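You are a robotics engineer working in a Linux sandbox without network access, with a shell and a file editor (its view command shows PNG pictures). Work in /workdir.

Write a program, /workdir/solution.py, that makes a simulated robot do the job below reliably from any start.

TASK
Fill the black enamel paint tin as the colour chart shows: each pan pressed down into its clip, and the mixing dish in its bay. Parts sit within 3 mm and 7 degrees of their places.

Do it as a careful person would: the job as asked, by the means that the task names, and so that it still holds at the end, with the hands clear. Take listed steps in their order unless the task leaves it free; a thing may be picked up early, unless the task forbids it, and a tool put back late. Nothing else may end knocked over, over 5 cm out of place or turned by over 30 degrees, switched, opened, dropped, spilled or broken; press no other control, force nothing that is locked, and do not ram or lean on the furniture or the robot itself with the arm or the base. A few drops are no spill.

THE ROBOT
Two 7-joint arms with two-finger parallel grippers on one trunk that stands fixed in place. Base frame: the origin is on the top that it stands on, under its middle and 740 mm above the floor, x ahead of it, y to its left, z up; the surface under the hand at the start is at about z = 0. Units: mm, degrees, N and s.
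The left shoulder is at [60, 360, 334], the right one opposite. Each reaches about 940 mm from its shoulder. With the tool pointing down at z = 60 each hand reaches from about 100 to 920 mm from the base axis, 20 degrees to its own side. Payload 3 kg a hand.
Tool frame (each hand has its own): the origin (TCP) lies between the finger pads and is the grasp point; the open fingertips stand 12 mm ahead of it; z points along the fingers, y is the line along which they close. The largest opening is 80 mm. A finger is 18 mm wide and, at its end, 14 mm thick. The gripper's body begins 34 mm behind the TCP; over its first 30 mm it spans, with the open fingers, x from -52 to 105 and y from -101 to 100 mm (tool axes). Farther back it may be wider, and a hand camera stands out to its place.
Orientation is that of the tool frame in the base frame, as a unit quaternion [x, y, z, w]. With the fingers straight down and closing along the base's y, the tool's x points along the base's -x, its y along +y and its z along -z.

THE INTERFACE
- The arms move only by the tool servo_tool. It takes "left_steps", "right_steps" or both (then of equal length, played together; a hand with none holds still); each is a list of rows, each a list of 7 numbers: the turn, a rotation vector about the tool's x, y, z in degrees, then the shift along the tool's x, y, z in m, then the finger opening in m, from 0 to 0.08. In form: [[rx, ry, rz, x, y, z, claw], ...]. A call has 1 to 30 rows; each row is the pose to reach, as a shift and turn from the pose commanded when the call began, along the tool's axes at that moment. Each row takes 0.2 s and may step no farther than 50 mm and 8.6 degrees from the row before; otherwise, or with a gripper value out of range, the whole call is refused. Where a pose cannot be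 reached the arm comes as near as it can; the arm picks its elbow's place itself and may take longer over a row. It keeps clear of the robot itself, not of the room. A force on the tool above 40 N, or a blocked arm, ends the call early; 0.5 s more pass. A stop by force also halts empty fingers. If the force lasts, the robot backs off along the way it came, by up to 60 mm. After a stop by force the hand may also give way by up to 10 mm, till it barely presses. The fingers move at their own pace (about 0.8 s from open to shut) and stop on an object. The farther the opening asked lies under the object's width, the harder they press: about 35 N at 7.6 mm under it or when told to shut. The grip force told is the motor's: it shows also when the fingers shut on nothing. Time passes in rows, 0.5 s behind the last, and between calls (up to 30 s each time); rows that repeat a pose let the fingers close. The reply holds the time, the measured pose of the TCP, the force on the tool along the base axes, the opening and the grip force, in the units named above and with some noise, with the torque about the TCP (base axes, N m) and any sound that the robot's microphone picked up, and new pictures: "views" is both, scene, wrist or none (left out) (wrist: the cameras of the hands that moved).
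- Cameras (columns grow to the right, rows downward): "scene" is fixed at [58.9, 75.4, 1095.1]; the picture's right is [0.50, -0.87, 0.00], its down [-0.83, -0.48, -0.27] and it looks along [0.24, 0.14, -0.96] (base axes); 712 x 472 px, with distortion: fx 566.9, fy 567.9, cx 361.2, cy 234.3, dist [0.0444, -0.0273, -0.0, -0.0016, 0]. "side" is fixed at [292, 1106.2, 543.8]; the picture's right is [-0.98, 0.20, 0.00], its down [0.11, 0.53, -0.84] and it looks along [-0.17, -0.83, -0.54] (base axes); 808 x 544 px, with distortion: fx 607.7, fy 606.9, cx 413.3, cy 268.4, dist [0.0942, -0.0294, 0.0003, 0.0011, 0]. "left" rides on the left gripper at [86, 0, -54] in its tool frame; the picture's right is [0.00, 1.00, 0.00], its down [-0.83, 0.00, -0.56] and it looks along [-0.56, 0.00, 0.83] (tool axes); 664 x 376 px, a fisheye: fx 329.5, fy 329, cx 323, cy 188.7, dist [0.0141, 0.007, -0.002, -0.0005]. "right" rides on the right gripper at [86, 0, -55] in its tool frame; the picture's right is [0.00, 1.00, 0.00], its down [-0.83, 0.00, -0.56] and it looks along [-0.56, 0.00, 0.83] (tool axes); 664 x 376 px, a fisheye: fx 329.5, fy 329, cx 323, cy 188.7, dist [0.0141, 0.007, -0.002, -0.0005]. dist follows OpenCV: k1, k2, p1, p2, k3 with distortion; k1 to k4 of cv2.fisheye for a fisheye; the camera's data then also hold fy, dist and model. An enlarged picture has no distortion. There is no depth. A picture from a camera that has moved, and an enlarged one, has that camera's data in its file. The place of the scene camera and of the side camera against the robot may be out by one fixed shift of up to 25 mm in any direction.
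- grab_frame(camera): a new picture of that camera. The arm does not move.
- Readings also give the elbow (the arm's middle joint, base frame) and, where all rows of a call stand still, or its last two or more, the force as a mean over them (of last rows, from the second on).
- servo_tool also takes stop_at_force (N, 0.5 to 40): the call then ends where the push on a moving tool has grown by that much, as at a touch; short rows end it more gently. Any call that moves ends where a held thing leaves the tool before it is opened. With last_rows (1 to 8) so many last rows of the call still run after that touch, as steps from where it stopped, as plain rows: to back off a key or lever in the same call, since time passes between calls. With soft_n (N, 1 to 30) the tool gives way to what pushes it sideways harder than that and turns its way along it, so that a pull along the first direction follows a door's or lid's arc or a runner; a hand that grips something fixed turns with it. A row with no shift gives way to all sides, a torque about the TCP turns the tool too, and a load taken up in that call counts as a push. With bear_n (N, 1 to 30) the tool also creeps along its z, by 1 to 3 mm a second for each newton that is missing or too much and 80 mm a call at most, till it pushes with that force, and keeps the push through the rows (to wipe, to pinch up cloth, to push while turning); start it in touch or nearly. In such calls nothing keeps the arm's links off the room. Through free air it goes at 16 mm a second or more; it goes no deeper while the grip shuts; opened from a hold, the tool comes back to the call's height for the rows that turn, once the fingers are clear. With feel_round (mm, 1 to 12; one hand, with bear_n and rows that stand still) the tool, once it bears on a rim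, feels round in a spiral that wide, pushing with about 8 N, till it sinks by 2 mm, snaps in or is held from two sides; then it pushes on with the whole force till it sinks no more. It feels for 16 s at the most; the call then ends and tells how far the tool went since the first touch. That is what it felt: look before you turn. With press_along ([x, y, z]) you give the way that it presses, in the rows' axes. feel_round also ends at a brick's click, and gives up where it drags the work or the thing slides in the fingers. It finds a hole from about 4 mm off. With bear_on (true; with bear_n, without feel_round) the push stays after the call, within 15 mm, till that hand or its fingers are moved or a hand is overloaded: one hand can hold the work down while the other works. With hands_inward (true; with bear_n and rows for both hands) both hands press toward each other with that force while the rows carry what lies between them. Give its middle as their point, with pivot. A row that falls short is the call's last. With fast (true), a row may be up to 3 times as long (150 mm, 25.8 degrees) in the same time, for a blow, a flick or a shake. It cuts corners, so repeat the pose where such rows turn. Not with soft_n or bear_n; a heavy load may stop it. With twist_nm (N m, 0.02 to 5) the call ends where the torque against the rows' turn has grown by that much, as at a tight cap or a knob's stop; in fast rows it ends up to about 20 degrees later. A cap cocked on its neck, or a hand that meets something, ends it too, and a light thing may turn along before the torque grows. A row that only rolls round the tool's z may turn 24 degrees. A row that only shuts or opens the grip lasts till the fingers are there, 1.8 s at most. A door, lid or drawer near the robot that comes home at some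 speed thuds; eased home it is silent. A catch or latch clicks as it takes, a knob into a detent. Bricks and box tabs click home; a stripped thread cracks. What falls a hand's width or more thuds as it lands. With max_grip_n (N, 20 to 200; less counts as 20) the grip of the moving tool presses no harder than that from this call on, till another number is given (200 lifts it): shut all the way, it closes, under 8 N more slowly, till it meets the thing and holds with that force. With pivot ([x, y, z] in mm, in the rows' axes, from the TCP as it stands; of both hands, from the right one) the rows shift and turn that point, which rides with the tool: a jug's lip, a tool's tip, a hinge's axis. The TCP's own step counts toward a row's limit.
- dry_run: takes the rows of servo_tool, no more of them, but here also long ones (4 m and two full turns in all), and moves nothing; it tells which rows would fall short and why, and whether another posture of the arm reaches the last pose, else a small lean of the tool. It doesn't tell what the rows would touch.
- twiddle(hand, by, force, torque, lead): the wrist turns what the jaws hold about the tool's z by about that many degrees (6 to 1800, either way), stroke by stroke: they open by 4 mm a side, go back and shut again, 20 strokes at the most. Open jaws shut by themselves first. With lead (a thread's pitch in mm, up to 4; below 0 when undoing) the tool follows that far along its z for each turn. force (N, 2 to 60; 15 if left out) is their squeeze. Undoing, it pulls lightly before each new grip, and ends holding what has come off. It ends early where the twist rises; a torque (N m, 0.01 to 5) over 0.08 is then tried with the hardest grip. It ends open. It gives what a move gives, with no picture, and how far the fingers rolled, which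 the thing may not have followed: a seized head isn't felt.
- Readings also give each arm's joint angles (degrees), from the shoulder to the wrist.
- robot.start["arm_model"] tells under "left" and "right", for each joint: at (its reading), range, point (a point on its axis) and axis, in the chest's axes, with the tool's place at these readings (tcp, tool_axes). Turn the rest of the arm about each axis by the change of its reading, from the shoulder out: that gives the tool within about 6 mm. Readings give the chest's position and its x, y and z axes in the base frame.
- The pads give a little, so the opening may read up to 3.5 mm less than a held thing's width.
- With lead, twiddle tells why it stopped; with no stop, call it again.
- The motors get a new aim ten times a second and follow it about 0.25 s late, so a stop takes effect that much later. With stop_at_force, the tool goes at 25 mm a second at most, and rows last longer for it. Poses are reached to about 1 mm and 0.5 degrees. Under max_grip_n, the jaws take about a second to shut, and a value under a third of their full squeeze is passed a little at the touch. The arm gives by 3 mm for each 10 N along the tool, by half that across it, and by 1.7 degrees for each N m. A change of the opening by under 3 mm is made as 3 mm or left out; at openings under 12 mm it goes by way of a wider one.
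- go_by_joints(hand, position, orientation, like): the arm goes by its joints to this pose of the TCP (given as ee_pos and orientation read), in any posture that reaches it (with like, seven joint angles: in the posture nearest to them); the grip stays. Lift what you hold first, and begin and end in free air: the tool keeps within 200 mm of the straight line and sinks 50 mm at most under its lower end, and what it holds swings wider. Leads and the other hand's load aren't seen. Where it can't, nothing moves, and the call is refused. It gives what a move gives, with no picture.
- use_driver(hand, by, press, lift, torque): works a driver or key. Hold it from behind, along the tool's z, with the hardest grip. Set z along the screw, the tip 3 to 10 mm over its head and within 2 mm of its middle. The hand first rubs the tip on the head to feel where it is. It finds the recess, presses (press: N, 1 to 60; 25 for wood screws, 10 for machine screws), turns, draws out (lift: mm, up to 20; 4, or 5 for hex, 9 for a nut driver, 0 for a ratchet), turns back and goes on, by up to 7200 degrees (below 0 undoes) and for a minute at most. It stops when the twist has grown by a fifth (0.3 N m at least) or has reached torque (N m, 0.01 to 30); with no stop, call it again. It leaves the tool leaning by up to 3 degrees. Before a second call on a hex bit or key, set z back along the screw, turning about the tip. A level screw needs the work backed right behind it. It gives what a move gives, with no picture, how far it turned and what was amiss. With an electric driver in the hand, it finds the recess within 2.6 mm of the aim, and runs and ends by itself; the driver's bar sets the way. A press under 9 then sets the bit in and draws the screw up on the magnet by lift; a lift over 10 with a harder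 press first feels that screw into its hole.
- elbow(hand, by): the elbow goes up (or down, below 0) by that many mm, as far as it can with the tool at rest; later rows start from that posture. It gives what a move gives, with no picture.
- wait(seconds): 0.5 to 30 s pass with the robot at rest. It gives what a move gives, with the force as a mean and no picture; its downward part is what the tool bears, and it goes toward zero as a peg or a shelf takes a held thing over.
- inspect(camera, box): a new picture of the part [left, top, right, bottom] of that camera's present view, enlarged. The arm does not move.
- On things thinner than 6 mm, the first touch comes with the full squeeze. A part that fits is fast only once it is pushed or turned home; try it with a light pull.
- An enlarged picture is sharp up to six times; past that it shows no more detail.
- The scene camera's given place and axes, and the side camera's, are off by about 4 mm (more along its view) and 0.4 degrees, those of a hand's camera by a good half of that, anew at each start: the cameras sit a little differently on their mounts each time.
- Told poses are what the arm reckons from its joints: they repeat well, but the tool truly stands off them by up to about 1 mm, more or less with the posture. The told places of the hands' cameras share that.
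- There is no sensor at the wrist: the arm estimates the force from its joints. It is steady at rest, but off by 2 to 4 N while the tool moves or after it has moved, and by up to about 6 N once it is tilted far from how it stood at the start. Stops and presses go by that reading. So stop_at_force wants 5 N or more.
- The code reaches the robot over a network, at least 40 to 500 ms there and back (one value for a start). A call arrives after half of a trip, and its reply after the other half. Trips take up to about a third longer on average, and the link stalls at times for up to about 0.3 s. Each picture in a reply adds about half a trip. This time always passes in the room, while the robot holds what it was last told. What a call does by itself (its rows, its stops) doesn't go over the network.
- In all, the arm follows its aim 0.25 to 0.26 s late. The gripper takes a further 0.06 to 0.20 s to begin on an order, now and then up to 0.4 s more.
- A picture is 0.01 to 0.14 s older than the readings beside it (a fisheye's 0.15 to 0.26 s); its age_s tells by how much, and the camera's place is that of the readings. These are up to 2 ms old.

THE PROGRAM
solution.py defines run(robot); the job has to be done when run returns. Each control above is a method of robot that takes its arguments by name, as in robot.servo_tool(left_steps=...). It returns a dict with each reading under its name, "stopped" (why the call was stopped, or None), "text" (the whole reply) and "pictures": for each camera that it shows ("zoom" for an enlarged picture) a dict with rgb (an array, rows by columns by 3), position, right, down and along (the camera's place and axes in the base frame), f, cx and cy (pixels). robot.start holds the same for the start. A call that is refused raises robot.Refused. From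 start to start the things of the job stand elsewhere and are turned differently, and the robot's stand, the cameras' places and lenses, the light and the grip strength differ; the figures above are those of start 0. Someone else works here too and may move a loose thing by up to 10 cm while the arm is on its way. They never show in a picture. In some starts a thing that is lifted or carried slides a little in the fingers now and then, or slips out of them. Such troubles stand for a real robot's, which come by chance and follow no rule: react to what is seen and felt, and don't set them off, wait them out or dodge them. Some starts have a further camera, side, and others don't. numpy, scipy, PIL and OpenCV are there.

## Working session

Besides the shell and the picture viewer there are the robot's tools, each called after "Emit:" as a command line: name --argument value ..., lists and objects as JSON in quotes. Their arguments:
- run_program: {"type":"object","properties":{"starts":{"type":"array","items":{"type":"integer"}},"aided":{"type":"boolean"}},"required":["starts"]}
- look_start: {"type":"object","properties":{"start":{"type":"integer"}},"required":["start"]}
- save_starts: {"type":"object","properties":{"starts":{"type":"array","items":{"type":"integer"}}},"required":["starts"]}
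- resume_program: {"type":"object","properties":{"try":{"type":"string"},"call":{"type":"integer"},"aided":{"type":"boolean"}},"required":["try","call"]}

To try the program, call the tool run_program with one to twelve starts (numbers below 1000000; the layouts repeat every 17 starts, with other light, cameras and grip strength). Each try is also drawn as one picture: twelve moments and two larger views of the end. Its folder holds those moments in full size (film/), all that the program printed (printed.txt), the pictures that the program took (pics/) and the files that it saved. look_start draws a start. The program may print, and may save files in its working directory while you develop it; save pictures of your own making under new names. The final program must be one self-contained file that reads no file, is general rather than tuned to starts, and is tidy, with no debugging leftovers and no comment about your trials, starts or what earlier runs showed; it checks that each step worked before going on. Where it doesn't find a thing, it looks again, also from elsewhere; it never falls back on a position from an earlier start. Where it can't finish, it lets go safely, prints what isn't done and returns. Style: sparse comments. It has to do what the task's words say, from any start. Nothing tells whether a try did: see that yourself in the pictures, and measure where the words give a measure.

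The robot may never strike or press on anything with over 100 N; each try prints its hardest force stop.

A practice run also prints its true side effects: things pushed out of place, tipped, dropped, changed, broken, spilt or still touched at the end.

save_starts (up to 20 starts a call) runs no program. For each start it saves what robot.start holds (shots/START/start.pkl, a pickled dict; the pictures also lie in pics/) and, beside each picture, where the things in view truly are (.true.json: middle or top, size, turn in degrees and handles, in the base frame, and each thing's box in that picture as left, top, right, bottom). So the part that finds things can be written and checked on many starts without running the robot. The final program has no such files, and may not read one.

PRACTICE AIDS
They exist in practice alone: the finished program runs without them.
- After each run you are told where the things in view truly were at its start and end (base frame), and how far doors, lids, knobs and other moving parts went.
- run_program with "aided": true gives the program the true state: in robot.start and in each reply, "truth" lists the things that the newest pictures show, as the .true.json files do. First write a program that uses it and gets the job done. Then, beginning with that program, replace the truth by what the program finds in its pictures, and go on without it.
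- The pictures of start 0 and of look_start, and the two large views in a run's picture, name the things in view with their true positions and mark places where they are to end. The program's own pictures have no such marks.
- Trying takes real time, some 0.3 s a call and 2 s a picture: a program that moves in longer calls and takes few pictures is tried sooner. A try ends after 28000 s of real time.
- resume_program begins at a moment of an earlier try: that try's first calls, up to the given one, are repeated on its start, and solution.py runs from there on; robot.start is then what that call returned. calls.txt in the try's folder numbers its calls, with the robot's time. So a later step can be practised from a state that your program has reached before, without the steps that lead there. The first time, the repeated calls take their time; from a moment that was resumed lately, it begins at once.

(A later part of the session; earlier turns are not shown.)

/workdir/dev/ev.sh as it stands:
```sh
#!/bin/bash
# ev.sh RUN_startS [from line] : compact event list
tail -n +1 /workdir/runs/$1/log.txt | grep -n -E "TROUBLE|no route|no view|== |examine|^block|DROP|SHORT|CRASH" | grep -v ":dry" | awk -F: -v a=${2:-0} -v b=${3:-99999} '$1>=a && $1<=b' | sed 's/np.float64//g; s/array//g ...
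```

Emit:
run_program --starts '[2,5,8,11,9,0,3,6,7,10,15,16]'

```text
start 2: the program ran to its end; ended at 1470 s after 916 calls; force stops 0; side effects: none; picture: runs/027_start2/film.png
truly, at the start (base frame, mm): black enamel paint tin middle [273.0, 160.0, 11.0], turned -89.0 degrees; lemon watercolour pan middle [401.0, 548.0, 6.0], turned 1.0 degrees; orange watercolour pan middle [76.0, 468.0, 6.0], turned -76.0 degrees; scarlet watercolour pan middle [263.0, -131.0, 12.0], turned 26.0 degrees; rose watercolour pan middle [236.0, 499.0, 12.0], turned -103.0 degrees; violet watercolour pan middle [84.0, 104.0, 6.0], turned -73.0 degrees; cobalt watercolour pan middle [288.0, -55.0, 12.0], turned 151.0 degrees; sky watercolour pan middle [246.0, -23.0, 12.0], turned -95.0 degrees; teal watercolour pan middle [158.0, 102.0, 6.0], turned 9.0 degrees; lime watercolour pan middle [408.0, 342.0, 6.0], turned -137.0 degrees; forest watercolour pan middle [79.0, 36.0, 6.0], turned 87.0 degrees; ochre watercolour pan middle [113.0, 237.0, 6.0], turned -6.0 degrees; sienna watercolour pan middle [408.0, 400.0, 6.0], turned -10.0 degrees; maroon watercolour pan middle [180.0, -224.0, 6.0], turned -166.0 degrees; grey watercolour pan middle [305.0, 568.0, 6.0], turned -79.0 degrees; black watercolour pan middle [85.0, -49.0, 6.0], turned -37.0 degrees
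truly, at the end (base frame, mm): black enamel paint tin middle [274.0, 160.0, 11.0], turned -89.0 degrees; lemon watercolour pan middle [401.0, 548.0, 6.0], turned 1.0 degrees; orange watercolour pan middle [76.0, 468.0, 6.0], turned -76.0 degrees; scarlet watercolour pan middle [298.0, 224.0, 14.0], turned 91.0 degrees; rose watercolour pan middle [236.0, 499.0, 12.0], turned -103.0 degrees; violet watercolour pan middle [299.0, 179.0, 14.0], turned 91.0 degrees; cobalt watercolour pan middle [299.0, 157.0, 14.0], turned -89.0 degrees; sky watercolour pan middle [246.0, -23.0, 12.0], turned -95.0 degrees; teal watercolour pan middle [300.0, 112.0, 14.0], turned -89.0 degrees; lime watercolour pan middle [247.0, 269.0, 14.0], turned 91.0 degrees; forest watercolour pan middle [79.0, 36.0, 6.0], turned 87.0 degrees; ochre watercolour pan middle [113.0, 237.0, 6.0], turned -6.0 degrees; sienna watercolour pan middle [408.0, 400.0, 6.0], turned -10.0 degrees; maroon watercolour pan middle [180.0, -224.0, 6.0], turned -166.0 degrees; grey watercolour pan middle [305.0, 568.0, 6.0], turned -79.0 degrees; black watercolour pan middle [85.0, -49.0, 6.0], turned -37.0 degrees
chosen ['pan 8 of the upper row', 'pan 6 of the upper row', 'pan 5 of the upper row', 'pan 1 of the lower row', 'pan 3 of the upper row', 'the dish']
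A step failed (the part was lost); looking again.
A step failed (the part was lost); looking again.
A step failed (the fingers did not close on the part); looking again.
A step failed (the part was lost); looking again.
A step failed (the part was lost); looking again.
A step failed (something is in the way); looking again.
A step failed (the part was lost); looking again.
A step failed (the part was lost); looking again.
A step failed (something is in the way); looking again.
A step failed (something is in the way); looking again.
doubt set() missing []

start 5: the program ran to its end; ended at 1135 s after 761 calls; force stops 0; side effects: none; picture: runs/027_start5/film.png
truly, at the start (base frame, mm): black enamel paint tin middle [307.0, 157.0, 11.0], turned -85.0 degrees; lemon watercolour pan middle [460.0, 550.0, 6.0], turned 39.0 degrees; orange watercolour pan middle [169.0, 29.0, 6.0], turned 165.0 degrees; scarlet watercolour pan middle [25.0, -151.0, 6.0], turned -169.0 degrees; rose watercolour pan middle [404.0, 591.0, 6.0], turned 164.0 degrees; violet watercolour pan middle [297.0, -129.0, 12.0], turned 177.0 degrees; cobalt watercolour pan middle [288.0, -29.0, 12.0], turned 144.0 degrees; sky watercolour pan middle [221.0, -271.0, 6.0], turned -91.0 degrees; teal watercolour pan middle [180.0, 543.0, 6.0], turned -143.0 degrees; lime watercolour pan middle [435.0, 368.0, 6.0], turned 114.0 degrees; forest watercolour pan middle [467.0, -22.0, 6.0], turned 158.0 degrees; ochre watercolour pan middle [447.0, 425.0, 6.0], turned 40.0 degrees; sienna watercolour pan middle [329.0, 353.0, 12.0], turned 160.0 degrees; maroon watercolour pan middle [475.0, -232.0, 6.0], turned -44.0 degrees; grey watercolour pan middle [185.0, 314.0, 6.0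], turned 167.0 degrees; black watercolour pan middle [177.0, -226.0, 6.0], turned -78.0 degrees
truly, at the end (base frame, mm): black enamel paint tin middle [310.0, 153.0, 11.0], turned -85.0 degrees; lemon watercolour pan middle [460.0, 550.0, 6.0], turned 39.0 degrees; orange watercolour pan middle [169.0, 29.0, 6.0], turned 165.0 degrees; scarlet watercolour pan middle [25.0, -151.0, 6.0], turned -169.0 degrees; rose watercolour pan middle [404.0, 591.0, 6.0], turned 164.0 degrees; violet watercolour pan middle [297.0, -129.0, 12.0], turned 177.0 degrees; cobalt watercolour pan middle [335.0, 151.0, 14.0], turned -85.0 degrees; sky watercolour pan middle [337.0, 129.0, 14.0], turned -85.0 degrees; teal watercolour pan middle [180.0, 543.0, 6.0], turned -143.0 degrees; lime watercolour pan middle [435.0, 368.0, 6.0], turned 114.0 degrees; forest watercolour pan middle [467.0, -22.0, 6.0], turned 158.0 degrees; ochre watercolour pan middle [447.0, 425.0, 6.0], turned 40.0 degrees; sienna watercolour pan middle [281.0, 192.0, 14.0], turned -85.0 degrees; maroon watercolour pan middle [283.0, 169.0, 14.0], turned 95.0 degrees; grey watercolour pan middle [185.0, 314.0, 6.0], turned 167.0 degrees; black watercolour pan middle [287.0, 125.0, 14.0], turned 95.0 degrees
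chosen ['pan 7 of the lower row', 'pan 7 of the upper row', 'pan 4 of the lower row', 'pan 6 of the upper row', 'pan 5 of the lower row', 'the dish']
A step failed (the part was lost); looking again.
A step failed (the part was lost); looking again.
A step failed (there is no room for the fingers); looking again.
A step failed (the part was lost); looking again.
A step failed (the part was lost); looking again.
A step failed (the part was lost); looking again.
A step failed (the fingers did not close on the part); looking again.
A step failed (the tin is not where it was); looking again.
A step failed (the part was lost); looking again.
doubt set() missing []

start 8: the program ran to its end; ended at 1489 s after 900 calls; force stops 0; side effects: none; picture: runs/027_start8/film.png
truly, at the start (base frame, mm): black enamel paint tin middle [270.0, 160.0, 11.0], turned -90.0 degrees; lemon watercolour pan middle [307.0, 476.0, 12.0], turned 116.0 degrees; orange watercolour pan middle [406.0, 407.0, 6.0], turned -41.0 degrees; scarlet watercolour pan middle [273.0, -153.0, 12.0], turned 125.0 degrees; rose watercolour pan middle [180.0, 508.0, 6.0], turned -121.0 degrees; violet watercolour pan middle [428.0, -256.0, 6.0], turned -67.0 degrees; cobalt watercolour pan middle [168.0, -232.0, 6.0], turned 180.0 degrees; sky watercolour pan middle [116.0, 0.0, 6.0], turned 132.0 degrees; teal watercolour pan middle [378.0, 461.0, 6.0], turned -166.0 degrees; lime watercolour pan middle [380.0, 552.0, 6.0], turned 11.0 degrees; forest watercolour pan middle [375.0, -108.0, 12.0], turned -167.0 degrees; ochre watercolour pan middle [74.0, 212.0, 6.0], turned -126.0 degrees; sienna watercolour pan middle [254.0, 576.0, 6.0], turned 26.0 degrees; maroon watercolour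 pan middle [136.0, 88.0, 6.0], turned 179.0 degrees; grey watercolour pan middle [405.0, 332.0, 6.0], turned -144.0 degrees; black watercolour pan middle [306.0, -94.0, 12.0], turned -41.0 degrees
truly, at the end (base frame, mm): black enamel paint tin middle [270.0, 160.0, 11.0], turned -90.0 degrees; lemon watercolour pan middle [307.0, 476.0, 12.0], turned 116.0 degrees; orange watercolour pan middle [406.0, 407.0, 6.0], turned -41.0 degrees; scarlet watercolour pan middle [295.0, 224.0, 14.0], turned 90.0 degrees; rose watercolour pan middle [180.0, 508.0, 6.0], turned -121.0 degrees; violet watercolour pan middle [428.0, -256.0, 6.0], turned -67.0 degrees; cobalt watercolour pan middle [168.0, -232.0, 6.0], turned 180.0 degrees; sky watercolour pan middle [116.0, 0.0, 6.0], turned 132.0 degrees; teal watercolour pan middle [295.0, 111.0, 14.0], turned -90.0 degrees; lime watercolour pan middle [380.0, 552.0, 6.0], turned 11.0 degrees; forest watercolour pan middle [245.0, 247.0, 14.0], turned -90.0 degrees; ochre watercolour pan middle [74.0, 212.0, 6.0], turned -126.0 degrees; sienna watercolour pan middle [254.0, 576.0, 6.0], turned 26.0 degrees; maroon watercolour pan middle [245.0, 179.0, 14.0], turned 90.0 degrees; grey watercolour pan middle [405.0, 332.0, 6.0], turned -144.0 degrees; black watercolour pan middle [245.0, 134.0, 14.0], turned -90.0 degrees
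chosen ['pan 7 of the lower row', 'pan 5 of the lower row', 'pan 8 of the upper row', 'pan 3 of the upper row', 'pan 2 of the lower row', 'the dish']
A step failed (the part was lost); looking again.
A step failed (the part was lost); looking again.
A step failed (the part was lost); looking again.
A step failed (the part was lost); looking again.
A step failed (the part was lost); looking again.
A step failed (the left hand was stopped: stopped in row 7 (left hand): the force on the tool changed by as much as was asked; the commanded pose now lies on the row's line, as far along as the tool got); looking again.
A step failed (the part was lost); looking again.
A step failed (the left hand was stopped: stopped in row 8 (left hand): the force on the tool changed by as much as was asked; the commanded pose now lies on the row's line, as far along as the tool got); looking again.
doubt set() missing []

start 11: the program ran to its end; ended at 2509 s after 1657 calls; force stops 0; side effects: none; picture: runs/027_start11/film.png
truly, at the start (base frame, mm): black enamel paint tin middle [295.0, 62.0, 11.0], turned -92.0 degrees; lemon watercolour pan middle [139.0, 433.0, 6.0], turned -9.0 degrees; orange watercolour pan middle [466.0, 318.0, 6.0], turned -41.0 degrees; scarlet watercolour pan middle [344.0, -287.0, 12.0], turned -18.0 degrees; rose watercolour pan middle [387.0, 304.0, 6.0], turned 131.0 degrees; violet watercolour pan middle [442.0, -172.0, 6.0], turned 31.0 degrees; cobalt watercolour pan middle [249.0, -221.0, 12.0], turned 28.0 degrees; sky watercolour pan middle [300.0, -367.0, 6.0], turned 139.0 degrees; teal watercolour pan middle [247.0, 323.0, 12.0], turned -13.0 degrees; lime watercolour pan middle [269.0, 477.0, 6.0], turned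 129.0 degrees; forest watercolour pan middle [181.0, 110.0, 6.0], turned 122.0 degrees; ochre watercolour pan middle [279.0, 248.0, 12.0], turned -94.0 degrees; sienna watercolour pan middle [78.0, 141.0, 6.0], turned 118.0 degrees; maroon watercolour pan middle [453.0, -107.0, 6.0], turned 78.0 degrees; grey watercolour pan middle [391.0, 249.0, 6.0], turned 150.0 degrees; black watercolour pan middle [225.0, -406.0, 6.0], turned -5.0 degrees
truly, at the end (base frame, mm): black enamel paint tin middle [296.0, 62.0, 11.0], turned -93.0 degrees; lemon watercolour pan middle [139.0, 433.0, 6.0], turned -9.0 degrees; orange watercolour pan middle [466.0, 318.0, 6.0], turned -41.0 degrees; scarlet watercolour pan middle [324.0, 124.0, 14.0], turned 87.0 degrees; rose watercolour pan middle [387.0, 304.0, 6.0], turned 131.0 degrees; violet watercolour pan middle [442.0, -172.0, 6.0], turned 31.0 degrees; cobalt watercolour pan middle [124.0, 167.0, 10.0], turned -45.0 degrees; sky watercolour pan middle [320.0, 34.0, 14.0], turned 87.0 degrees; teal watercolour pan middle [247.0, 323.0, 12.0], turned -13.0 degrees; lime watercolour pan middle [269.0, 477.0, 6.0], turned 129.0 degrees; forest watercolour pan middle [181.0, 110.0, 6.0], turned 122.0 degrees; ochre watercolour pan middle [279.0, 248.0, 12.0], turned -94.0 degrees; sienna watercolour pan middle [273.0, 103.0, 14.0], turned 87.0 degrees; maroon watercolour pan middle [453.0, -107.0, 6.0], turned 78.0 degrees; grey watercolour pan middle [271.0, 59.0, 14.0], turned -93.0 degrees; black watercolour pan middle [225.0, -406.0, 6.0], turned -5.0 degrees
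chosen ['pan 7 of the upper row', 'pan 4 of the lower row', 'pan 6 of the lower row', 'pan 6 of the upper row', 'pan 3 of the upper row', 'the dish']
A step failed (the part was lost); looking again.
A step failed (the part was lost); looking again.
A step failed (the part was lost); looking again.
A step failed (the part is not where it was); looking again.
A step failed (the part was lost); looking again.
A step failed (something is in the way); looking again.
A step failed (the part was lost); looking again.
A step failed (the part was lost); looking again.
A step failed (the hand did not get to the part); looking again.
A step failed (the hand did not get to the part); looking again.
A step failed (the hand did not get to the part); looking again.
doubt set() missing ['pan 6 of the upper row']

start 9: the program ran to its end; ended at 797 s after 556 calls; force stops 0; side effects: none; picture: runs/027_start9/film.png
truly, at the start (base frame, mm): black enamel paint tin middle [310.0, 264.0, 11.0], turned -91.0 degrees; lemon watercolour pan middle [294.0, 507.0, 12.0], turned 6.0 degrees; orange watercolour pan middle [270.0, 679.0, 6.0], turned 164.0 degrees; scarlet watercolour pan middle [229.0, 29.0, 12.0], turned 82.0 degrees; rose watercolour pan middle [191.0, 218.0, 6.0], turned -121.0 degrees; violet watercolour pan middle [100.0, 106.0, 6.0], turned 95.0 degrees; cobalt watercolour pan middle [315.0, -1.0, 12.0], turned -153.0 degrees; sky watercolour pan middle [93.0, 8.0, 6.0], turned 28.0 degrees; teal watercolour pan middle [380.0, 515.0, 6.0], turned -33.0 degrees; lime watercolour pan middle [376.0, 447.0, 6.0], turned 13.0 degrees; forest watercolour pan middle [473.0, 66.0, 6.0], turned 28.0 degrees; ochre watercolour pan middle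 [481.0, 658.0, 6.0], turned -85.0 degrees; sienna watercolour pan middle [211.0, 522.0, 12.0], turned -15.0 degrees; maroon watercolour pan middle [400.0, -25.0, 12.0], turned 56.0 degrees; grey watercolour pan middle [298.0, 598.0, 12.0], turned 16.0 degrees; black watercolour pan middle [230.0, -24.0, 12.0], turned 169.0 degrees
truly, at the end (base frame, mm): black enamel paint tin middle [310.0, 264.0, 11.0], turned -91.0 degrees; lemon watercolour pan middle [294.0, 507.0, 12.0], turned 6.0 degrees; orange watercolour pan middle [270.0, 679.0, 6.0], turned 164.0 degrees; scarlet watercolour pan middle [229.0, 29.0, 12.0], turned 82.0 degrees; rose watercolour pan middle [191.0, 218.0, 6.0], turned -121.0 degrees; violet watercolour pan middle [335.0, 283.0, 14.0], turned -91.0 degrees; cobalt watercolour pan middle [315.0, -1.0, 12.0], turned -153.0 degrees; sky watercolour pan middle [93.0, 8.0, 6.0], turned 28.0 degrees; teal watercolour pan middle [334.0, 215.0, 14.0], turned -91.0 degrees; lime watercolour pan middle [376.0, 447.0, 6.0], turned 13.0 degrees; forest watercolour pan middle [285.0, 351.0, 14.0], turned 89.0 degrees; ochre watercolour pan middle [481.0, 658.0, 6.0], turned -85.0 degrees; sienna watercolour pan middle [211.0, 522.0, 12.0], turned -15.0 degrees; maroon watercolour pan middle [285.0, 283.0, 14.0], turned 89.0 degrees; grey watercolour pan middle [298.0, 598.0, 12.0], turned 16.0 degrees; black watercolour pan middle [230.0, -24.0, 12.0], turned 169.0 degrees
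chosen ['pan 8 of the upper row', 'pan 8 of the lower row', 'pan 5 of the upper row', 'pan 2 of the lower row', 'pan 5 of the lower row', 'the dish']
A step failed (the part was lost); looking again.
A step failed (the part was lost); looking again.
A step failed (there is no way to get there); looking again.
A step failed (there is no way to get there); looking again.
A step failed (the part was lost); looking again.
A step failed (the part is not where it was); looking again.
A step failed (the part was lost); looking again.
A step failed (the part was lost); looking again.
A step failed (there is no way to get there); looking again.
doubt set() missing []

start 0: the program ran to its end; ended at 897 s after 563 calls; force stops 0; side effects: none; picture: runs/027_start0/film.png
truly, at the start (base frame, mm): black enamel paint tin middle [301.0, 264.0, 11.0], turned -97.0 degrees; lemon watercolour pan middle [371.0, 437.0, 6.0], turned -129.0 degrees; orange watercolour pan middle [387.0, 541.0, 6.0], turned 117.0 degrees; scarlet watercolour pan middle [348.0, 63.0, 12.0], turned -91.0 degrees; rose watercolour pan middle [382.0, 592.0, 6.0], turned -86.0 degrees; violet watercolour pan middle [226.0, -80.0, 12.0], turned -26.0 degrees; cobalt watercolour pan middle [174.0, -173.0, 6.0], turned -64.0 degrees; sky watercolour pan middle [448.0, 95.0, 6.0], turned -129.0 degrees; teal watercolour pan middle [108.0, 605.0, 6.0], turned -154.0 degrees; lime watercolour pan middle [236.0, 562.0, 12.0], turned -33.0 degrees; forest watercolour pan middle [537.0, -60.0, 6.0], turned -81.0 degrees; ochre watercolour pan middle [258.0, 679.0, 6.0], turned 36.0 degrees; sienna watercolour pan middle [422.0, 441.0, 6.0], turned -78.0 degrees; maroon watercolour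 pan middle [83.0, -21.0, 6.0], turned -144.0 degrees; grey watercolour pan middle [229.0, 507.0, 12.0], turned -160.0 degrees; black watercolour pan middle [270.0, -196.0, 6.0], turned -174.0 degrees
truly, at the end (base frame, mm): black enamel paint tin middle [302.0, 264.0, 11.0], turned -97.0 degrees; lemon watercolour pan middle [371.0, 437.0, 6.0], turned -129.0 degrees; orange watercolour pan middle [387.0, 541.0, 6.0], turned 117.0 degrees; scarlet watercolour pan middle [335.0, 324.0, 14.0], turned 83.0 degrees; rose watercolour pan middle [382.0, 592.0, 6.0], turned -86.0 degrees; violet watercolour pan middle [329.0, 280.0, 14.0], turned 83.0 degrees; cobalt watercolour pan middle [174.0, -173.0, 6.0], turned -64.0 degrees; sky watercolour pan middle [448.0, 95.0, 6.0], turned -129.0 degrees; teal watercolour pan middle [108.0, 605.0, 6.0], turned -154.0 degrees; lime watercolour pan middle [236.0, 562.0, 12.0], turned -33.0 degrees; forest watercolour pan middle [288.0, 353.0, 14.0], turned 83.0 degrees; ochre watercolour pan middle [258.0, 679.0, 6.0], turned 36.0 degrees; sienna watercolour pan middle [422.0, 441.0, 6.0], turned -78.0 degrees; maroon watercolour pan middle [83.0, -21.0, 6.0], turned -144.0 degrees; grey watercolour pan middle [229.0, 507.0, 12.0], turned -160.0 degrees; black watercolour pan middle [270.0, -196.0, 6.0], turned -174.0 degrees
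chosen ['pan 3 of the upper row', 'pan 5 of the upper row', 'pan 8 of the lower row', 'pan 2 of the lower row', 'the dish']
A step failed (the part was lost); looking again.
A step failed (the part was lost); looking again.
A step failed (the part was lost); looking again.
A step failed (the part was lost); looking again.
A step failed (the part was lost); looking again.
doubt set() missing []

start 3: the program ran to its end; ended at 2917 s after 1493 calls; force stops 0; side effects: none; picture: runs/027_start3/film.png
truly, at the start (base frame, mm): black enamel paint tin middle [314.0, 67.0, 11.0], turned -168.0 degrees; lemon watercolour pan middle [449.0, 229.0, 6.0], turned -123.0 degrees; orange watercolour pan middle [441.0, 460.0, 6.0], turned -3.0 degrees; scarlet watercolour pan middle [315.0, -328.0, 6.0], turned -34.0 degrees; rose watercolour pan middle [513.0, 351.0, 6.0], turned -62.0 degrees; violet watercolour pan middle [440.0, -179.0, 6.0], turned 8.0 degrees; cobalt watercolour pan middle [404.0, -318.0, 6.0], turned -113.0 degrees; sky watercolour pan middle [296.0, -238.0, 12.0], turned -29.0 degrees; teal watercolour pan middle [251.0, 334.0, 12.0], turned 70.0 degrees; lime watercolour pan middle [164.0, 442.0, 6.0], turned -43.0 degrees; forest watercolour pan middle [293.0, -161.0, 12.0], turned -167.0 degrees; ochre watercolour pan middle [265.0, 489.0, 6.0], turned 80.0 degrees; sienna watercolour pan middle [351.0, 348.0, 12.0], turned -10.0 degrees; maroon watercolour pan middle [108.0, -103.0, 6.0], turned -152.0 degrees; grey watercolour pan middle [189.0, 387.0, 6.0], turned 140.0 degrees; black watercolour pan middle [169.0, -69.0, 6.0], turned 42.0 degrees
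truly, at the end (base frame, mm): black enamel paint tin middle [314.0, 66.0, 11.0], turned -168.0 degrees; lemon watercolour pan middle [449.0, 229.0, 6.0], turned -123.0 degrees; orange watercolour pan middle [403.0, 60.0, 14.0], turned -168.0 degrees; scarlet watercolour pan middle [315.0, -328.0, 6.0], turned -34.0 degrees; rose watercolour pan middle [360.0, 51.0, 14.0], turned -168.0 degrees; violet watercolour pan middle [440.0, -179.0, 6.0], turned 8.0 degrees; cobalt watercolour pan middle [404.0, -318.0, 6.0], turned -113.0 degrees; sky watercolour pan middle [293.0, 36.0, 14.0], turned -168.0 degrees; teal watercolour pan middle [251.0, 334.0, 12.0], turned 70.0 degrees; lime watercolour pan middle [164.0, 442.0, 6.0], turned -43.0 degrees; forest watercolour pan middle [293.0, -161.0, 12.0], turned -167.0 degrees; ochre watercolour pan middle [265.0, 489.0, 6.0], turned 80.0 degrees; sienna watercolour pan middle [349.0, 100.0, 14.0], turned 12.0 degrees; maroon watercolour pan middle [108.0, -103.0, 6.0], turned -152.0 degrees; grey watercolour pan middle [189.0, 387.0, 6.0], turned 140.0 degrees; black watercolour pan middle [283.0, 85.0, 14.0], turned -168.0 degrees
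chosen ['pan 4 of the lower row', 'pan 4 of the upper row', 'pan 2 of the upper row', 'pan 7 of the upper row', 'pan 7 of the lower row', 'the dish']
A step failed (the part was lost); looking again.
A step failed (the fingers did not close on the part); looking again.
A step failed (the fingers did not close on the part); looking again.
A step failed (the part is not where it was); looking again.
A step failed (the part was lost); looking again.
A step failed (the part was lost); looking again.
A step failed (the part was lost); looking again.
A step failed (the part was lost); looking again.
A step failed (the part was lost); looking again.
doubt set() missing ['pan 7 of the lower row', 'the dish']

start 6: the program ran to its end; ended at 812 s after 531 calls; force stops 0; side effects: none; picture: runs/027_start6/film.png
truly, at the start (base frame, mm): black enamel paint tin middle [300.0, 202.0, 11.0], turned 165.0 degrees; lemon watercolour pan middle [406.0, 564.0, 6.0], turned 149.0 degrees; orange watercolour pan middle [419.0, 501.0, 6.0], turned 90.0 degrees; scarlet watercolour pan middle [283.0, -100.0, 12.0], turned 1.0 degrees; rose watercolour pan middle [339.0, 548.0, 6.0], turned -84.0 degrees; violet watercolour pan middle [252.0, -155.0, 12.0], turned 35.0 degrees; cobalt watercolour pan middle [362.0, -269.0, 6.0], turned -171.0 degrees; sky watercolour pan middle [158.0, -244.0, 6.0], turned -176.0 degrees; teal watercolour pan middle [249.0, 563.0, 6.0], turned 5.0 degrees; lime watercolour pan middle [121.0, 519.0, 6.0], turned 52.0 degrees; forest watercolour pan middle [181.0, -101.0, 6.0], turned 177.0 degrees; ochre watercolour pan middle [290.0, 500.0, 12.0], turned -165.0 degrees; sienna watercolour pan middle [419.0, 387.0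, 6.0], turned -124.0 degrees; maroon watercolour pan middle [95.0, -145.0, 6.0], turned -156.0 degrees; grey watercolour pan middle [477.0, 303.0, 6.0], turned 20.0 degrees; black watercolour pan middle [467.0, 58.0, 6.0], turned 66.0 degrees
truly, at the end (base frame, mm): black enamel paint tin middle [300.0, 201.0, 11.0], turned 165.0 degrees; lemon watercolour pan middle [406.0, 564.0, 6.0], turned 149.0 degrees; orange watercolour pan middle [377.0, 155.0, 14.0], turned -15.0 degrees; scarlet watercolour pan middle [283.0, -100.0, 12.0], turned 1.0 degrees; rose watercolour pan middle [334.0, 166.0, 14.0], turned 165.0 degrees; violet watercolour pan middle [312.0, 172.0, 14.0], turned -15.0 degrees; cobalt watercolour pan middle [362.0, -269.0, 6.0], turned -171.0 degrees; sky watercolour pan middle [158.0, -244.0, 6.0], turned -176.0 degrees; teal watercolour pan middle [249.0, 563.0, 6.0], turned 5.0 degrees; lime watercolour pan middle [121.0, 519.0, 6.0], turned 52.0 degrees; forest watercolour pan middle [390.0, 203.0, 14.0], turned 165.0 degrees; ochre watercolour pan middle [290.0, 500.0, 12.0], turned -165.0 degrees; sienna watercolour pan middle [419.0, 387.0, 6.0], turned -124.0 degrees; maroon watercolour pan middle [324.0, 221.0, 14.0], turned 165.0 degrees; grey watercolour pan middle [477.0, 303.0, 6.0], turned 20.0 degrees; black watercolour pan middle [467.0, 58.0, 6.0], turned 66.0 degrees
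chosen ['pan 5 of the lower row', 'pan 2 of the upper row', 'pan 5 of the upper row', 'pan 2 of the lower row', 'pan 4 of the upper row', 'the dish']
A step failed (the part was lost); looking again.
A step failed (the part was lost); looking again.
A step failed (the fingers did not close on the part); looking again.
A step failed (the part is not where it was); looking again.
A step failed (the part was lost); looking again.
A step failed (there is no way to get there); looking again.
A step failed (the part was lost); looking again.
A step failed (the part was lost); looking again.
doubt set() missing []

start 7: the program ran to its end; ended at 1025 s after 643 calls; force stops 0; side effects: none; picture: runs/027_start7/film.png
truly, at the start (base frame, mm): black enamel paint tin middle [214.0, -2.0, 11.0], turned 9.0 degrees; lemon watercolour pan middle [368.0, 274.0, 6.0], turned 128.0 degrees; orange watercolour pan middle [240.0, 410.0, 12.0], turned -83.0 degrees; scarlet watercolour pan middle [436.0, -52.0, 6.0], turned 173.0 degrees; rose watercolour pan middle [296.0, 286.0, 12.0], turned -118.0 degrees; violet watercolour pan middle [425.0, 10.0, 6.0], turned -39.0 degrees; cobalt watercolour pan middle [269.0, -127.0, 12.0], turned 122.0 degrees; sky watercolour pan middle [46.0, -152.0, 6.0], turned 24.0 degrees; teal watercolour pan middle [368.0, 375.0, 6.0], turned 72.0 degrees; lime watercolour pan middle [354.0, 199.0, 6.0], turned 86.0 degrees; forest watercolour pan middle [400.0, -334.0, 6.0], turned -7.0 degrees; ochre watercolour pan middle [390.0, 87.0, 6.0], turned 145.0 degrees; sienna watercolour pan middle [383.0, 148.0, 6.0], turned 90.0 degrees; maroon watercolour pan middle [172.0, -119.0, 6.0], turned -91.0 degrees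; grey watercolour pan middle [296.0, 382.0, 12.0], turned -159.0 degrees; black watercolour pan middle [381.0, -184.0, 12.0], turned -113.0 degrees
truly, at the end (base frame, mm): black enamel paint tin middle [214.0, -2.0, 11.0], turned 9.0 degrees; lemon watercolour pan middle [368.0, 274.0, 6.0], turned 128.0 degrees; orange watercolour pan middle [240.0, 410.0, 12.0], turned -83.0 degrees; scarlet watercolour pan middle [146.0, 12.0, 14.0], turned 9.0 degrees; rose watercolour pan middle [296.0, 286.0, 12.0], turned -118.0 degrees; violet watercolour pan middle [425.0, 10.0, 6.0], turned -39.0 degrees; cobalt watercolour pan middle [213.0, 23.0, 14.0], turned -171.0 degrees; sky watercolour pan middle [46.0, -152.0, 6.0], turned 24.0 degrees; teal watercolour pan middle [258.0, 30.0, 14.0], turned 9.0 degrees; lime watercolour pan middle [111.0, -45.0, 14.0], turned 9.0 degrees; forest watercolour pan middle [400.0, -334.0, 6.0], turned -7.0 degrees; ochre watercolour pan middle [390.0, 87.0, 6.0], turned 145.0 degrees; sienna watercolour pan middle [383.0, 148.0, 6.0], turned 90.0 degrees; maroon watercolour pan middle [172.0, -119.0, 6.0], turned -91.0 degrees; grey watercolour pan middle [221.0, -27.0, 14.0], turned 9.0 degrees; black watercolour pan middle [381.0, -184.0, 12.0], turned -113.0 degrees
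chosen ['pan 3 of the upper row', 'pan 8 of the upper row', 'pan 6 of the lower row', 'pan 1 of the lower row', 'pan 6 of the upper row', 'the dish']
A step failed (the part was lost); looking again.
A step failed (the part was lost); looking again.
A step failed (the right arm was stopped: stopped (right hand): the held thing left the tool; the commanded pose is now the measured one); looking again.
A step failed (the part was lost); looking again.
A step failed (the part was lost); looking again.
A step failed (the part was lost); looking again.
doubt set() missing ['the dish']

start 10: the program ran to its end; ended at 576 s after 371 calls; force stops 0; side effects: none; picture: runs/027_start10/film.png
truly, at the start (base frame, mm): black enamel paint tin middle [296.0, 261.0, 11.0], turned -94.0 degrees; lemon watercolour pan middle [447.0, 469.0, 6.0], turned 104.0 degrees; orange watercolour pan middle [437.0, 591.0, 6.0], turned 45.0 degrees; scarlet watercolour pan middle [497.0, 94.0, 6.0], turned -66.0 degrees; rose watercolour pan middle [186.0, 605.0, 6.0], turned 114.0 degrees; violet watercolour pan middle [305.0, -187.0, 6.0], turned 157.0 degrees; cobalt watercolour pan middle [196.0, -145.0, 6.0], turned -36.0 degrees; sky watercolour pan middle [184.0, 205.0, 6.0], turned -21.0 degrees; teal watercolour pan middle [313.0, 550.0, 12.0], turned -118.0 degrees; lime watercolour pan middle [248.0, 570.0, 12.0], turned 8.0 degrees; forest watercolour pan middle [90.0, -41.0, 6.0], turned 35.0 degrees; ochre watercolour pan middle [294.0, 475.0, 12.0], turned 83.0 degrees; sienna watercolour pan middle [360.0, 571.0, 6.0], turned -1.0 degrees; maroon watercolour pan middle [462.0, -70.0, 6.0], turned 158.0 degrees; grey watercolour pan middle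 [284.0, 675.0, 6.0], turned 83.0 degrees; black watercolour pan middle [257.0, -127.0, 6.0], turned -159.0 degrees
truly, at the end (base frame, mm): black enamel paint tin middle [296.0, 261.0, 11.0], turned -94.0 degrees; lemon watercolour pan middle [447.0, 469.0, 6.0], turned 104.0 degrees; orange watercolour pan middle [437.0, 591.0, 6.0], turned 45.0 degrees; scarlet watercolour pan middle [497.0, 94.0, 6.0], turned -66.0 degrees; rose watercolour pan middle [186.0, 605.0, 6.0], turned 114.0 degrees; violet watercolour pan middle [305.0, -187.0, 6.0], turned 157.0 degrees; cobalt watercolour pan middle [196.0, -145.0, 6.0], turned -36.0 degrees; sky watercolour pan middle [320.0, 233.0, 14.0], turned 86.0 degrees; teal watercolour pan middle [313.0, 550.0, 12.0], turned -118.0 degrees; lime watercolour pan middle [248.0, 570.0, 12.0], turned 8.0 degrees; forest watercolour pan middle [90.0, -41.0, 6.0], turned 35.0 degrees; ochre watercolour pan middle [294.0, 475.0, 12.0], turned 83.0 degrees; sienna watercolour pan middle [360.0, 571.0, 6.0], turned -1.0 degrees; maroon watercolour pan middle [273.0, 281.0, 14.0], turned 86.0 degrees; grey watercolour pan middle [284.0, 675.0, 6.0], turned 83.0 degrees; black watercolour pan middle [257.0, -127.0, 6.0], turned -159.0 degrees
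chosen ['pan 5 of the lower row', 'pan 7 of the upper row', 'the dish']
A step failed (the part was lost); looking again.
A step failed (the part was lost); looking again.
A step failed (the part was lost); looking again.
doubt set() missing []

start 15: the program ran to its end; ended at 1480 s after 933 calls; force stops 0; side effects: none; picture: runs/027_start15/film.png
truly, at the start (base frame, mm): black enamel paint tin middle [359.0, 200.0, 11.0], turned 164.0 degrees; lemon watercolour pan middle [122.0, 250.0, 6.0], turned -140.0 degrees; orange watercolour pan middle [150.0, 202.0, 6.0], turned -109.0 degrees; scarlet watercolour pan middle [261.0, -283.0, 6.0], turned 116.0 degrees; rose watercolour pan middle [287.0, 571.0, 6.0], turned 35.0 degrees; violet watercolour pan middle [383.0, -216.0, 6.0], turned 82.0 degrees; cobalt watercolour pan middle [484.0, -45.0, 6.0], turned 164.0 degrees; sky watercolour pan middle [361.0, -266.0, 6.0], turned 20.0 degrees; teal watercolour pan middle [142.0, 108.0, 6.0], turned -39.0 degrees; lime watercolour pan middle [467.0, 388.0, 6.0], turned 144.0 degrees; forest watercolour pan middle [148.0, -26.0, 6.0], turned -144.0 degrees; ochre watercolour pan middle [145.0, 541.0, 6.0], turned -90.0 degrees; sienna watercolour pan middle [81.0, 576.0, 6.0], turned -152.0 degrees; maroon watercolour pan middle [237.0, 8.0, 6.0], turned -93.0 degrees; grey watercolour pan middle [449.0, 488.0, 6.0], turned -103.0 degrees; black watercolour pan middle [83.0, -153.0, 6.0], turned -145.0 degrees
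truly, at the end (base frame, mm): black enamel paint tin middle [359.0, 200.0, 11.0], turned 163.0 degrees; lemon watercolour pan middle [122.0, 250.0, 6.0], turned -140.0 degrees; orange watercolour pan middle [434.0, 152.0, 14.0], turned 163.0 degrees; scarlet watercolour pan middle [261.0, -283.0, 6.0], turned 116.0 degrees; rose watercolour pan middle [391.0, 164.0, 14.0], turned -17.0 degrees; violet watercolour pan middle [383.0, -216.0, 6.0], turned 82.0 degrees; cobalt watercolour pan middle [484.0, -45.0, 6.0], turned 164.0 degrees; sky watercolour pan middle [361.0, -266.0, 6.0], turned 20.0 degrees; teal watercolour pan middle [305.0, 190.0, 14.0], turned 163.0 degrees; lime watercolour pan middle [467.0, 388.0, 6.0], turned 144.0 degrees; forest watercolour pan middle [148.0, -26.0, 6.0], turned -144.0 degrees; ochre watercolour pan middle [145.0, 541.0, 6.0], turned -90.0 degrees; sienna watercolour pan middle [81.0, 576.0, 6.0], turned -152.0 degrees; maroon watercolour pan middle [237.0, 8.0, 6.0], turned -93.0 degrees; grey watercolour pan middle [449.0, 488.0, 6.0], turned -103.0 degrees; black watercolour pan middle [341.0, 231.0, 14.0], turned -17.0 degrees
chosen ['pan 7 of the lower row', 'pan 8 of the upper row', 'pan 8 of the lower row', 'pan 2 of the upper row', 'pan 4 of the upper row', 'the dish']
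A step failed (the part was lost); looking again.
A step failed (the part was lost); looking again.
A step failed (the part was lost); looking again.
A step failed (the part was lost); looking again.
A step failed (there is no room for the fingers); looking again.
A step failed (the part was lost); looking again.
A step failed (there is no room for the fingers); looking again.
A step failed (something lies in the place); looking again.
A step failed (there is no way to get there); looking again.
doubt set() missing []

start 16: the program ran to its end; ended at 2725 s after 1685 calls; force stops 0; side effects: none; picture: runs/027_start16/film.png
truly, at the start (base frame, mm): black enamel paint tin middle [361.0, 123.0, 11.0], turned -3.0 degrees; lemon watercolour pan middle [217.0, 337.0, 12.0], turned -116.0 degrees; orange watercolour pan middle [330.0, 586.0, 6.0], turned 25.0 degrees; scarlet watercolour pan middle [270.0, -178.0, 12.0], turned 7.0 degrees; rose watercolour pan middle [472.0, 387.0, 6.0], turned 9.0 degrees; violet watercolour pan middle [409.0, -261.0, 6.0], turned -46.0 degrees; cobalt watercolour pan middle [350.0, -299.0, 6.0], turned -147.0 degrees; sky watercolour pan middle [459.0, -37.0, 6.0], turned 71.0 degrees; teal watercolour pan middle [371.0, 357.0, 6.0], turned 101.0 degrees; lime watercolour pan middle [261.0, 384.0, 12.0], turned -121.0 degrees; forest watercolour pan middle [101.0, -194.0, 6.0], turned -144.0 degrees; ochre watercolour pan middle [397.0, 493.0, 6.0], turned 121.0 degrees; sienna watercolour pan middle [254.0, 545.0, 6.0], turned -105.0 degrees; maroon watercolour pan middle [103.0, 56.0, 6.0], turned -158.0 degrees; grey watercolour pan middle [229.0, 491.0, 6.0], turned 116.0 degrees; black watercolour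 pan middle [268.0, -104.0, 12.0], turned -3.0 degrees
truly, at the end (base frame, mm): black enamel paint tin middle [361.0, 123.0, 11.0], turned -3.0 degrees; lemon watercolour pan middle [217.0, 337.0, 12.0], turned -116.0 degrees; orange watercolour pan middle [330.0, 586.0, 6.0], turned 25.0 degrees; scarlet watercolour pan middle [270.0, -178.0, 12.0], turned 7.0 degrees; rose watercolour pan middle [472.0, 387.0, 6.0], turned 9.0 degrees; violet watercolour pan middle [409.0, -261.0, 6.0], turned -46.0 degrees; cobalt watercolour pan middle [350.0, -299.0, 6.0], turned -147.0 degrees; sky watercolour pan middle [389.0, 147.0, 14.0], turned -3.0 degrees; teal watercolour pan middle [371.0, 357.0, 6.0], turned 101.0 degrees; lime watercolour pan middle [251.0, 104.0, 14.0], turned 177.0 degrees; forest watercolour pan middle [275.0, 103.0, 14.0], turned 177.0 degrees; ochre watercolour pan middle [400.0, 176.0, 25.0], turned -19.0 degrees; sienna watercolour pan middle [254.0, 545.0, 6.0], turned -105.0 degrees; maroon watercolour pan middle [103.0, 56.0, 6.0], turned -158.0 degrees; grey watercolour pan middle [229.0, 491.0, 6.0], turned 116.0 degrees; black watercolour pan middle [386.0, 97.0, 14.0], turned -3.0 degrees
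chosen ['pan 1 of the lower row', 'pan 7 of the upper row', 'pan 2 of the lower row', 'pan 7 of the lower row', 'pan 3 of the lower row', 'the dish']
A step failed (the part was lost); looking again.
A step failed (the part was lost); looking again.
A step failed (the part was lost); looking again.
A step failed (the part was lost); looking again.
A step failed (the part was lost); looking again.
A step failed (the part was lost); looking again.
A step failed (the part was lost); looking again.
A step failed (the fingers did not close on the part); looking again.
doubt set() missing ['pan 3 of the lower row']
```

```bash
cd /workdir; for s in 7 3; do echo "--- $s"; dev/ev.sh 027_start$s | cut -c1-5000; done
```

```text
--- 7
72:== direct 2 left s180l10 9 [438 -51.4 0 ]|88:DROP 2 [181 -7 0] [187 -8 130]|89:T the part was lost |104:block 1.36 19.0 [186 -7 13]|105:block 0.92 12.0 [190 -8 6]|106:block 0.87 12.0 [181 -6 7]|107:ex 3 [187 -8 10] 1.36, 19, [186, -7, 14]|108:== stage None right s270l10 1 [186.1 -7.2 13.8] [ 280 -210 0]|136:== direct 5 right s0l10 18 [ 268 -127.2 6 ]|151:DROP 5 [271 -17 0] [275 -13 121]|152:T the part was lost |168:block 1.48 19.0 [300 28 4]|169:ex 3 [299 28 10] 1.48, 19, [299, 28, 6]|170:== stage None right s180l0 10 [298.8 27.8 6.3] [400 -50 0]|183:T the right arm was stopped: stopped right hand: the held thing left the too|199:block 1.28 12.0 [385 -26 1]|200:ex 3 [364 -18 66] 1.28, 12, [384, -26, 2]|210:block 1.49 12.0 [384 -26 -0]|211:ex 3 [384 -26 2] 1.49, 12, [384, -26, 1]|212:== roll right s180l-5 [12 30 19] [384.5 -26.2 0.8] [400 -50 5]|236:== direct 5 right s0l0 4 [399.2 -40.3 0 ]|268:== direct 7 right s180l10 7 [367.9 374.2 0 ]|285:DROP 7 [260 330 0] [266 330 115]|286:T the part was lost |297:no view [256.11852399 327.92088309 10 ]|301:no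 view [256.11852399 327.92088309 10 ]|305:block 1.26 12.0 [216 326 7]|306:block 0.93 12.0 [211 327 2]|307:ex 3 [266 330 115] 1.26, 12, [217, 325, 8]|311:no view [225.52456332 320.15572228 10 ]|314:no view [225.52456332 320.15572228 10 ]|315:no view [225.52456332 320.15572228 10 ]|316:no view [225.52456332 320.15572228 10 ]|324:block 1.65 12.0 [215 326 7]|325:ex 3 [217 325 8] 1.65, 12, [215, 326, 8]|326:== roll left s0l50 [12 30 19] [215.5 325.8 8.4] [240 330 5]|359:no view [239.21013918 322.6906139 10 ]|362:no view [239.21013918 322.6906139 10 ]|368:block 1.64 19.0 [243 331 8]|369:block 0.98 12.0 [244 333 -0]|370:block 0.9 12.0 [246 332 2]|371:ex 3 [244 332 6] 1.64, 19, [244, 333, 9]|372:== roll left s180l-25 [19 30 12] [243.9 332.6 8.7] [240 330 9]|411:no view [230.77155863 333.60632392 10 ]|415:no view [230.77155863 333.60632392 10 ]|421:block 1.39 12.0 [241 326 7]|422:ex 3 [240 330 6] 1.39, 12, [242, 325, 8]|423:== stage None right s0l-10 2 [241.9 325.4 7.6] [400 -50 0]|457:block 1.5 12.0 [400 -51 -1]|458:ex 3 [400 -49 0] 1.5, 12, [400, -50, 0]|459:== roll right s180l-5 [12 30 19] [399.9 -49.6 0.4] [400 -50 5]|482:== direct 7 right s0l0 4 [398.9 -37.8 0 ]|514:== direct 8 right s0l10 17 [353.6 198.6 0 ]|530:DROP 8 [254 29 0] [256 34 148]|531:T the part was lost |547:block 1.25 19.0 [255 33 18]|548:ex 3 [256 34 148] 1.25, 19, [255, 33, 19]|558:block 1.36 19.0 [255 34 18]|559:ex 3 [255 33 19] 1.36, 19, [255, 33, 19]|560:== stage None right s180l-10 0 [255.1 33.5 19.2] [400 -50 0]|582:== direct 8 right s0l10 14 [398.6 -50.1 0 ]|614:== direct 13 right s0l0 11 [296.4 381.7 6 ]|633:DROP 13 [72 96 0] [ 72 96 154]|634:T the part was lost |650:no view [74.59016994 86.48943484 10 ]|658:ex 3 [ 72 96 154] None|675:block 1.31 19.0 [234 167 14]|676:block 0.84 12.0 [240 170 7]|677:ex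 3 [235 167 10] 1.31, 19, [235, 167, 15]|678:== stage None right s90l10 1 [235.2 167 14.6] [240 290 0]|706:== direct 13 right s0l0 9 [239.1 290.4 6 ]|739:== direct 2 left s180l0 8 [ 278.8 -210.3 6 ]|
--- 3
72:== direct 1 left s0l10 5 [441.6 461.4 0 ]|89:DROP 1 [266 -68 0] [272 -69 124]|90:T the part was lost |106:block 1.24 19.0 [ 252 -130 19]|107:ex 3 [272 -69 124] 1.24, 19, [ 250, -126, 19]|118:block 1.21 19.0 [ 249 -130 18]|119:block 0.78 12.0 [ 254 -128 8]|120:ex 3 [ 250 -126 19] 1.21, 19, [ 251, -129, 19]|121:== stage None left s0l0 -1 [ 250.6 -128.8 18.7] [ 160 -150 0]|129:T the fingers did not close on the part |147:block 1.31 19.0 [ 249 -125 19]|148:ex 3 [ 249 -122 10] 1.31, 19, [ 249, -121, 19]|149:== stage None left s180l0 3 [ 249 -121.4 19.2] [ 160 -150 0]|158:T the fingers did not close on the part |176:block 1.33 19.0 [ 247 -121 15]|177:block 0.77 12.0 [ 234 -125 6]|178:block 0.77 12.0 [ 245 -121 10]|179:ex 3 [ 248 -118 10] 1.33, 19, [ 249, -119, 16]|180:== stage None left s0l-10 7 [ 249.5 -119 15.5] [ 160 -150 0]|202:== direct 1 left s180l0 3 [ 160.3 -150.5 0 ]|233:== direct 3 left s180l0 4 [514.5 350.3 0 ]|239:T the part is not where it was |246:== direct 3 left s180l10 6 [440 408.7 0 ]|260:DROP 3 [235 106 0] [240 106 157]|261:T the part was lost |276:block 1.04 12.0 [233 36 7]|277:ex 3 [240 106 157] 1.04, 12, [231, 34, 8]|288:block 1.14 12.0 [233 33 6]|289:block 0.8 19.0 [227 37 14]|290:ex 3 [231 34 8] 1.14, 12, [232, 34, 7]|291:== stage None right s270l0 0 [231.8 34.1 6.8] [160 170 0]|323:no view [159.38454439 159.24189557 10 ]|326:no view [159.38454439 159.24189557 10 ]|331:block 1.13 12.0 [161 169 2]|332:ex 3 [160 169 0] 1.13, 12, [161, 172, 2]|333:== roll right s180l-5 [12 30 19] [161.2 172.4 2.2] [160 170 5]|359:== direct 3 right s0l0 3 [169.9 168.7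 0 ]|391:== direct 11 right s180l0 6 [351.9 346.9 6 ]|407:DROP 11 [440 350 0] [440 350 137]|408:T the part was lost |414:== direct 14 right s0l10 10 [169.5 -70.4 0 ]|430:DROP 14 [273 -64 0] [278 -61 126]|431:T the part was lost |447:block 1.2 19.0 [292 -29 11]|448:block 0.75 12.0 [293 -29 4]|449:ex 3 [294 -29 10] 1.2, 19, [294, -28, 12]|450:== stage None left s270l0 1 [293.5 -28.3 11.7] [160 -70 0]|484:block 1.44 19.0 [160 -70 -0]|485:block 0.78 12.0 [286 10 7]|486:block 0.78 12.0 [278 8 6]|487:ex 3 [161 -72 0] 1.44, 19, [161, -70, 1]|488:== roll left s180l-25 [19 30 12] [161.4 -70.2 0.8] [ 160 -150 9]|520:no view [ 158.14738588 -160.41831968 10 ]|523:no view [ 158.14738588 -160.41831968 10 ]|527:block 1.45 12.0 [ 166 -152 -0]|528:block 0.79 19.0 [ 92 -231 10]|529:block 0.85 19.0 [ 108 -105 10]|530:ex 3 [ 160 -151 0] 1.45, 12, [ 167, -152, 1]|531:== roll left s180l-5 [12 30 19] [ 166.5 -152.3 0.7] [ 160 -150 5]|558:== direct 6 left s180l0 4 [ 296.2 -237.6 6 ]|575:DROP 6 [279 59 0] [279 59 119]|576:T the part was lost |593:block 1.21 19.0 [281 58 14]|594:ex 3 [279 59 119] 1.21, 19, [280, 59, 15]|605:block 1.32 19.0 [280 60 14]|606:block 0.87 12.0 [277 65 6]|607:ex 3 [280 59 15] 1.32, 19, [280, 60, 15]|608:== stage None right s270l0 0 [279.6 59.7 14.6] [160 170 0]|634:== direct 6 right s0l0 5 [159.2 169.3 0 ]|666:== direct 11 left s180l10 5 [438.9 348.2 0 ]|700:== direct 14 left s180l10 5 [ 170.5 -156.7 0 ]|731:== direct 16 left s0l10 5 [ 381.6 -202.9 6 ]|748:DROP 16 [260 80 0] [260 75 80]|749:T the part was lost |765:block 1.15 40.0 [259 66 17]|766:block 0.78 40.0 [288 74 21]|767:ex 3 [260 75 80] 1.15, 40, [256, 66, 17]|778:block 1.15 40.0 [257 69 13]|779:block 0.75 40.0 [288 74 21]|780:ex 3 [256 66 17] 1.15, 40, [255, 66, 13]|791:block 1.21 40.0 [258 66 19]|792:block 0.78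 40.0 [289 75 22]|793:ex 3 [255 66 13] 1.21, 40, [254, 66, 19]|804:block 0.92 40.0 [257 69 11]|805:block 0.78 40.0 [288 75 17]|806:ex 3 [254 66 19] 0.92, 40, [257, 67, 12]|816:block 0.88 40.0 [260 66 14]|817:block 0.82 40.0 [289 74 22]|818:ex 3 [257 67 12] None|833:ex 3 [379 50 0] None|849:block 0.78 40.0 [287 74 16]|850:ex 3 [262 24 0] None|865:ex 3 [340 -51 0] None|884:ex 3 [284 110 0] None|894:no view [505.13526027 116.20440063 10 ]|896:no view [505.13526027 116.20440063 10 ]|897:no view [505.13526027 116.20440063 10 ]|898:no view [505.13526027 116.20440063 10 ]|903:no view [505.13526027 116.20440063 10 ]|905:no view [505.13526027 116.20440063 10 ]|906:ex 2 [498 109 0] None|922:ex 3 [336 270 0] None|939:ex 3 [ 451 -201 0] None|948:no view [110.11070171 163.59638388 10 ]|955:no view [110.11070171 163.59638388 10 ]|958:no view [110.11070171 163.59638388 10 ]|963:ex 3 [118 158 0] None|978:ex 3 [ 289 -220 0] None|996:ex 3 [470 336 0] None|1013:no view [ 120.82560724 -143.23805852 10 ]|1018:no view [ 120.82560724 -143.23805852 10 ]|1023:ex 3 [ 125 -134 0] None|1035:no view [40.61333751 40.63888373 10 ]|1043:no view [40.61333751 40.63888373 10 ]|1046:no view [40.61333751 40.63888373 10 ]|1052:ex 3 [50 37 0] None|1062:no view [ 199.13166013 -353.18350046 10 ]|1065:no view [ 199.13166013 -353.18350046 10 ]|1066:no view [ 199.13166013 -353.18350046 10 ]|1067:no view [ 199.13166013 -353.18350046 10 ]|1082:ex 3 [ 197 -363 0] None|1105:ex 3 [ 450 -404 0] None|1118:no view [241.50537779 493.79613076 10 ]|1121:no view [241.50537779 493.79613076 10 ]|1122:no view [241.50537779 493.79613076
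```

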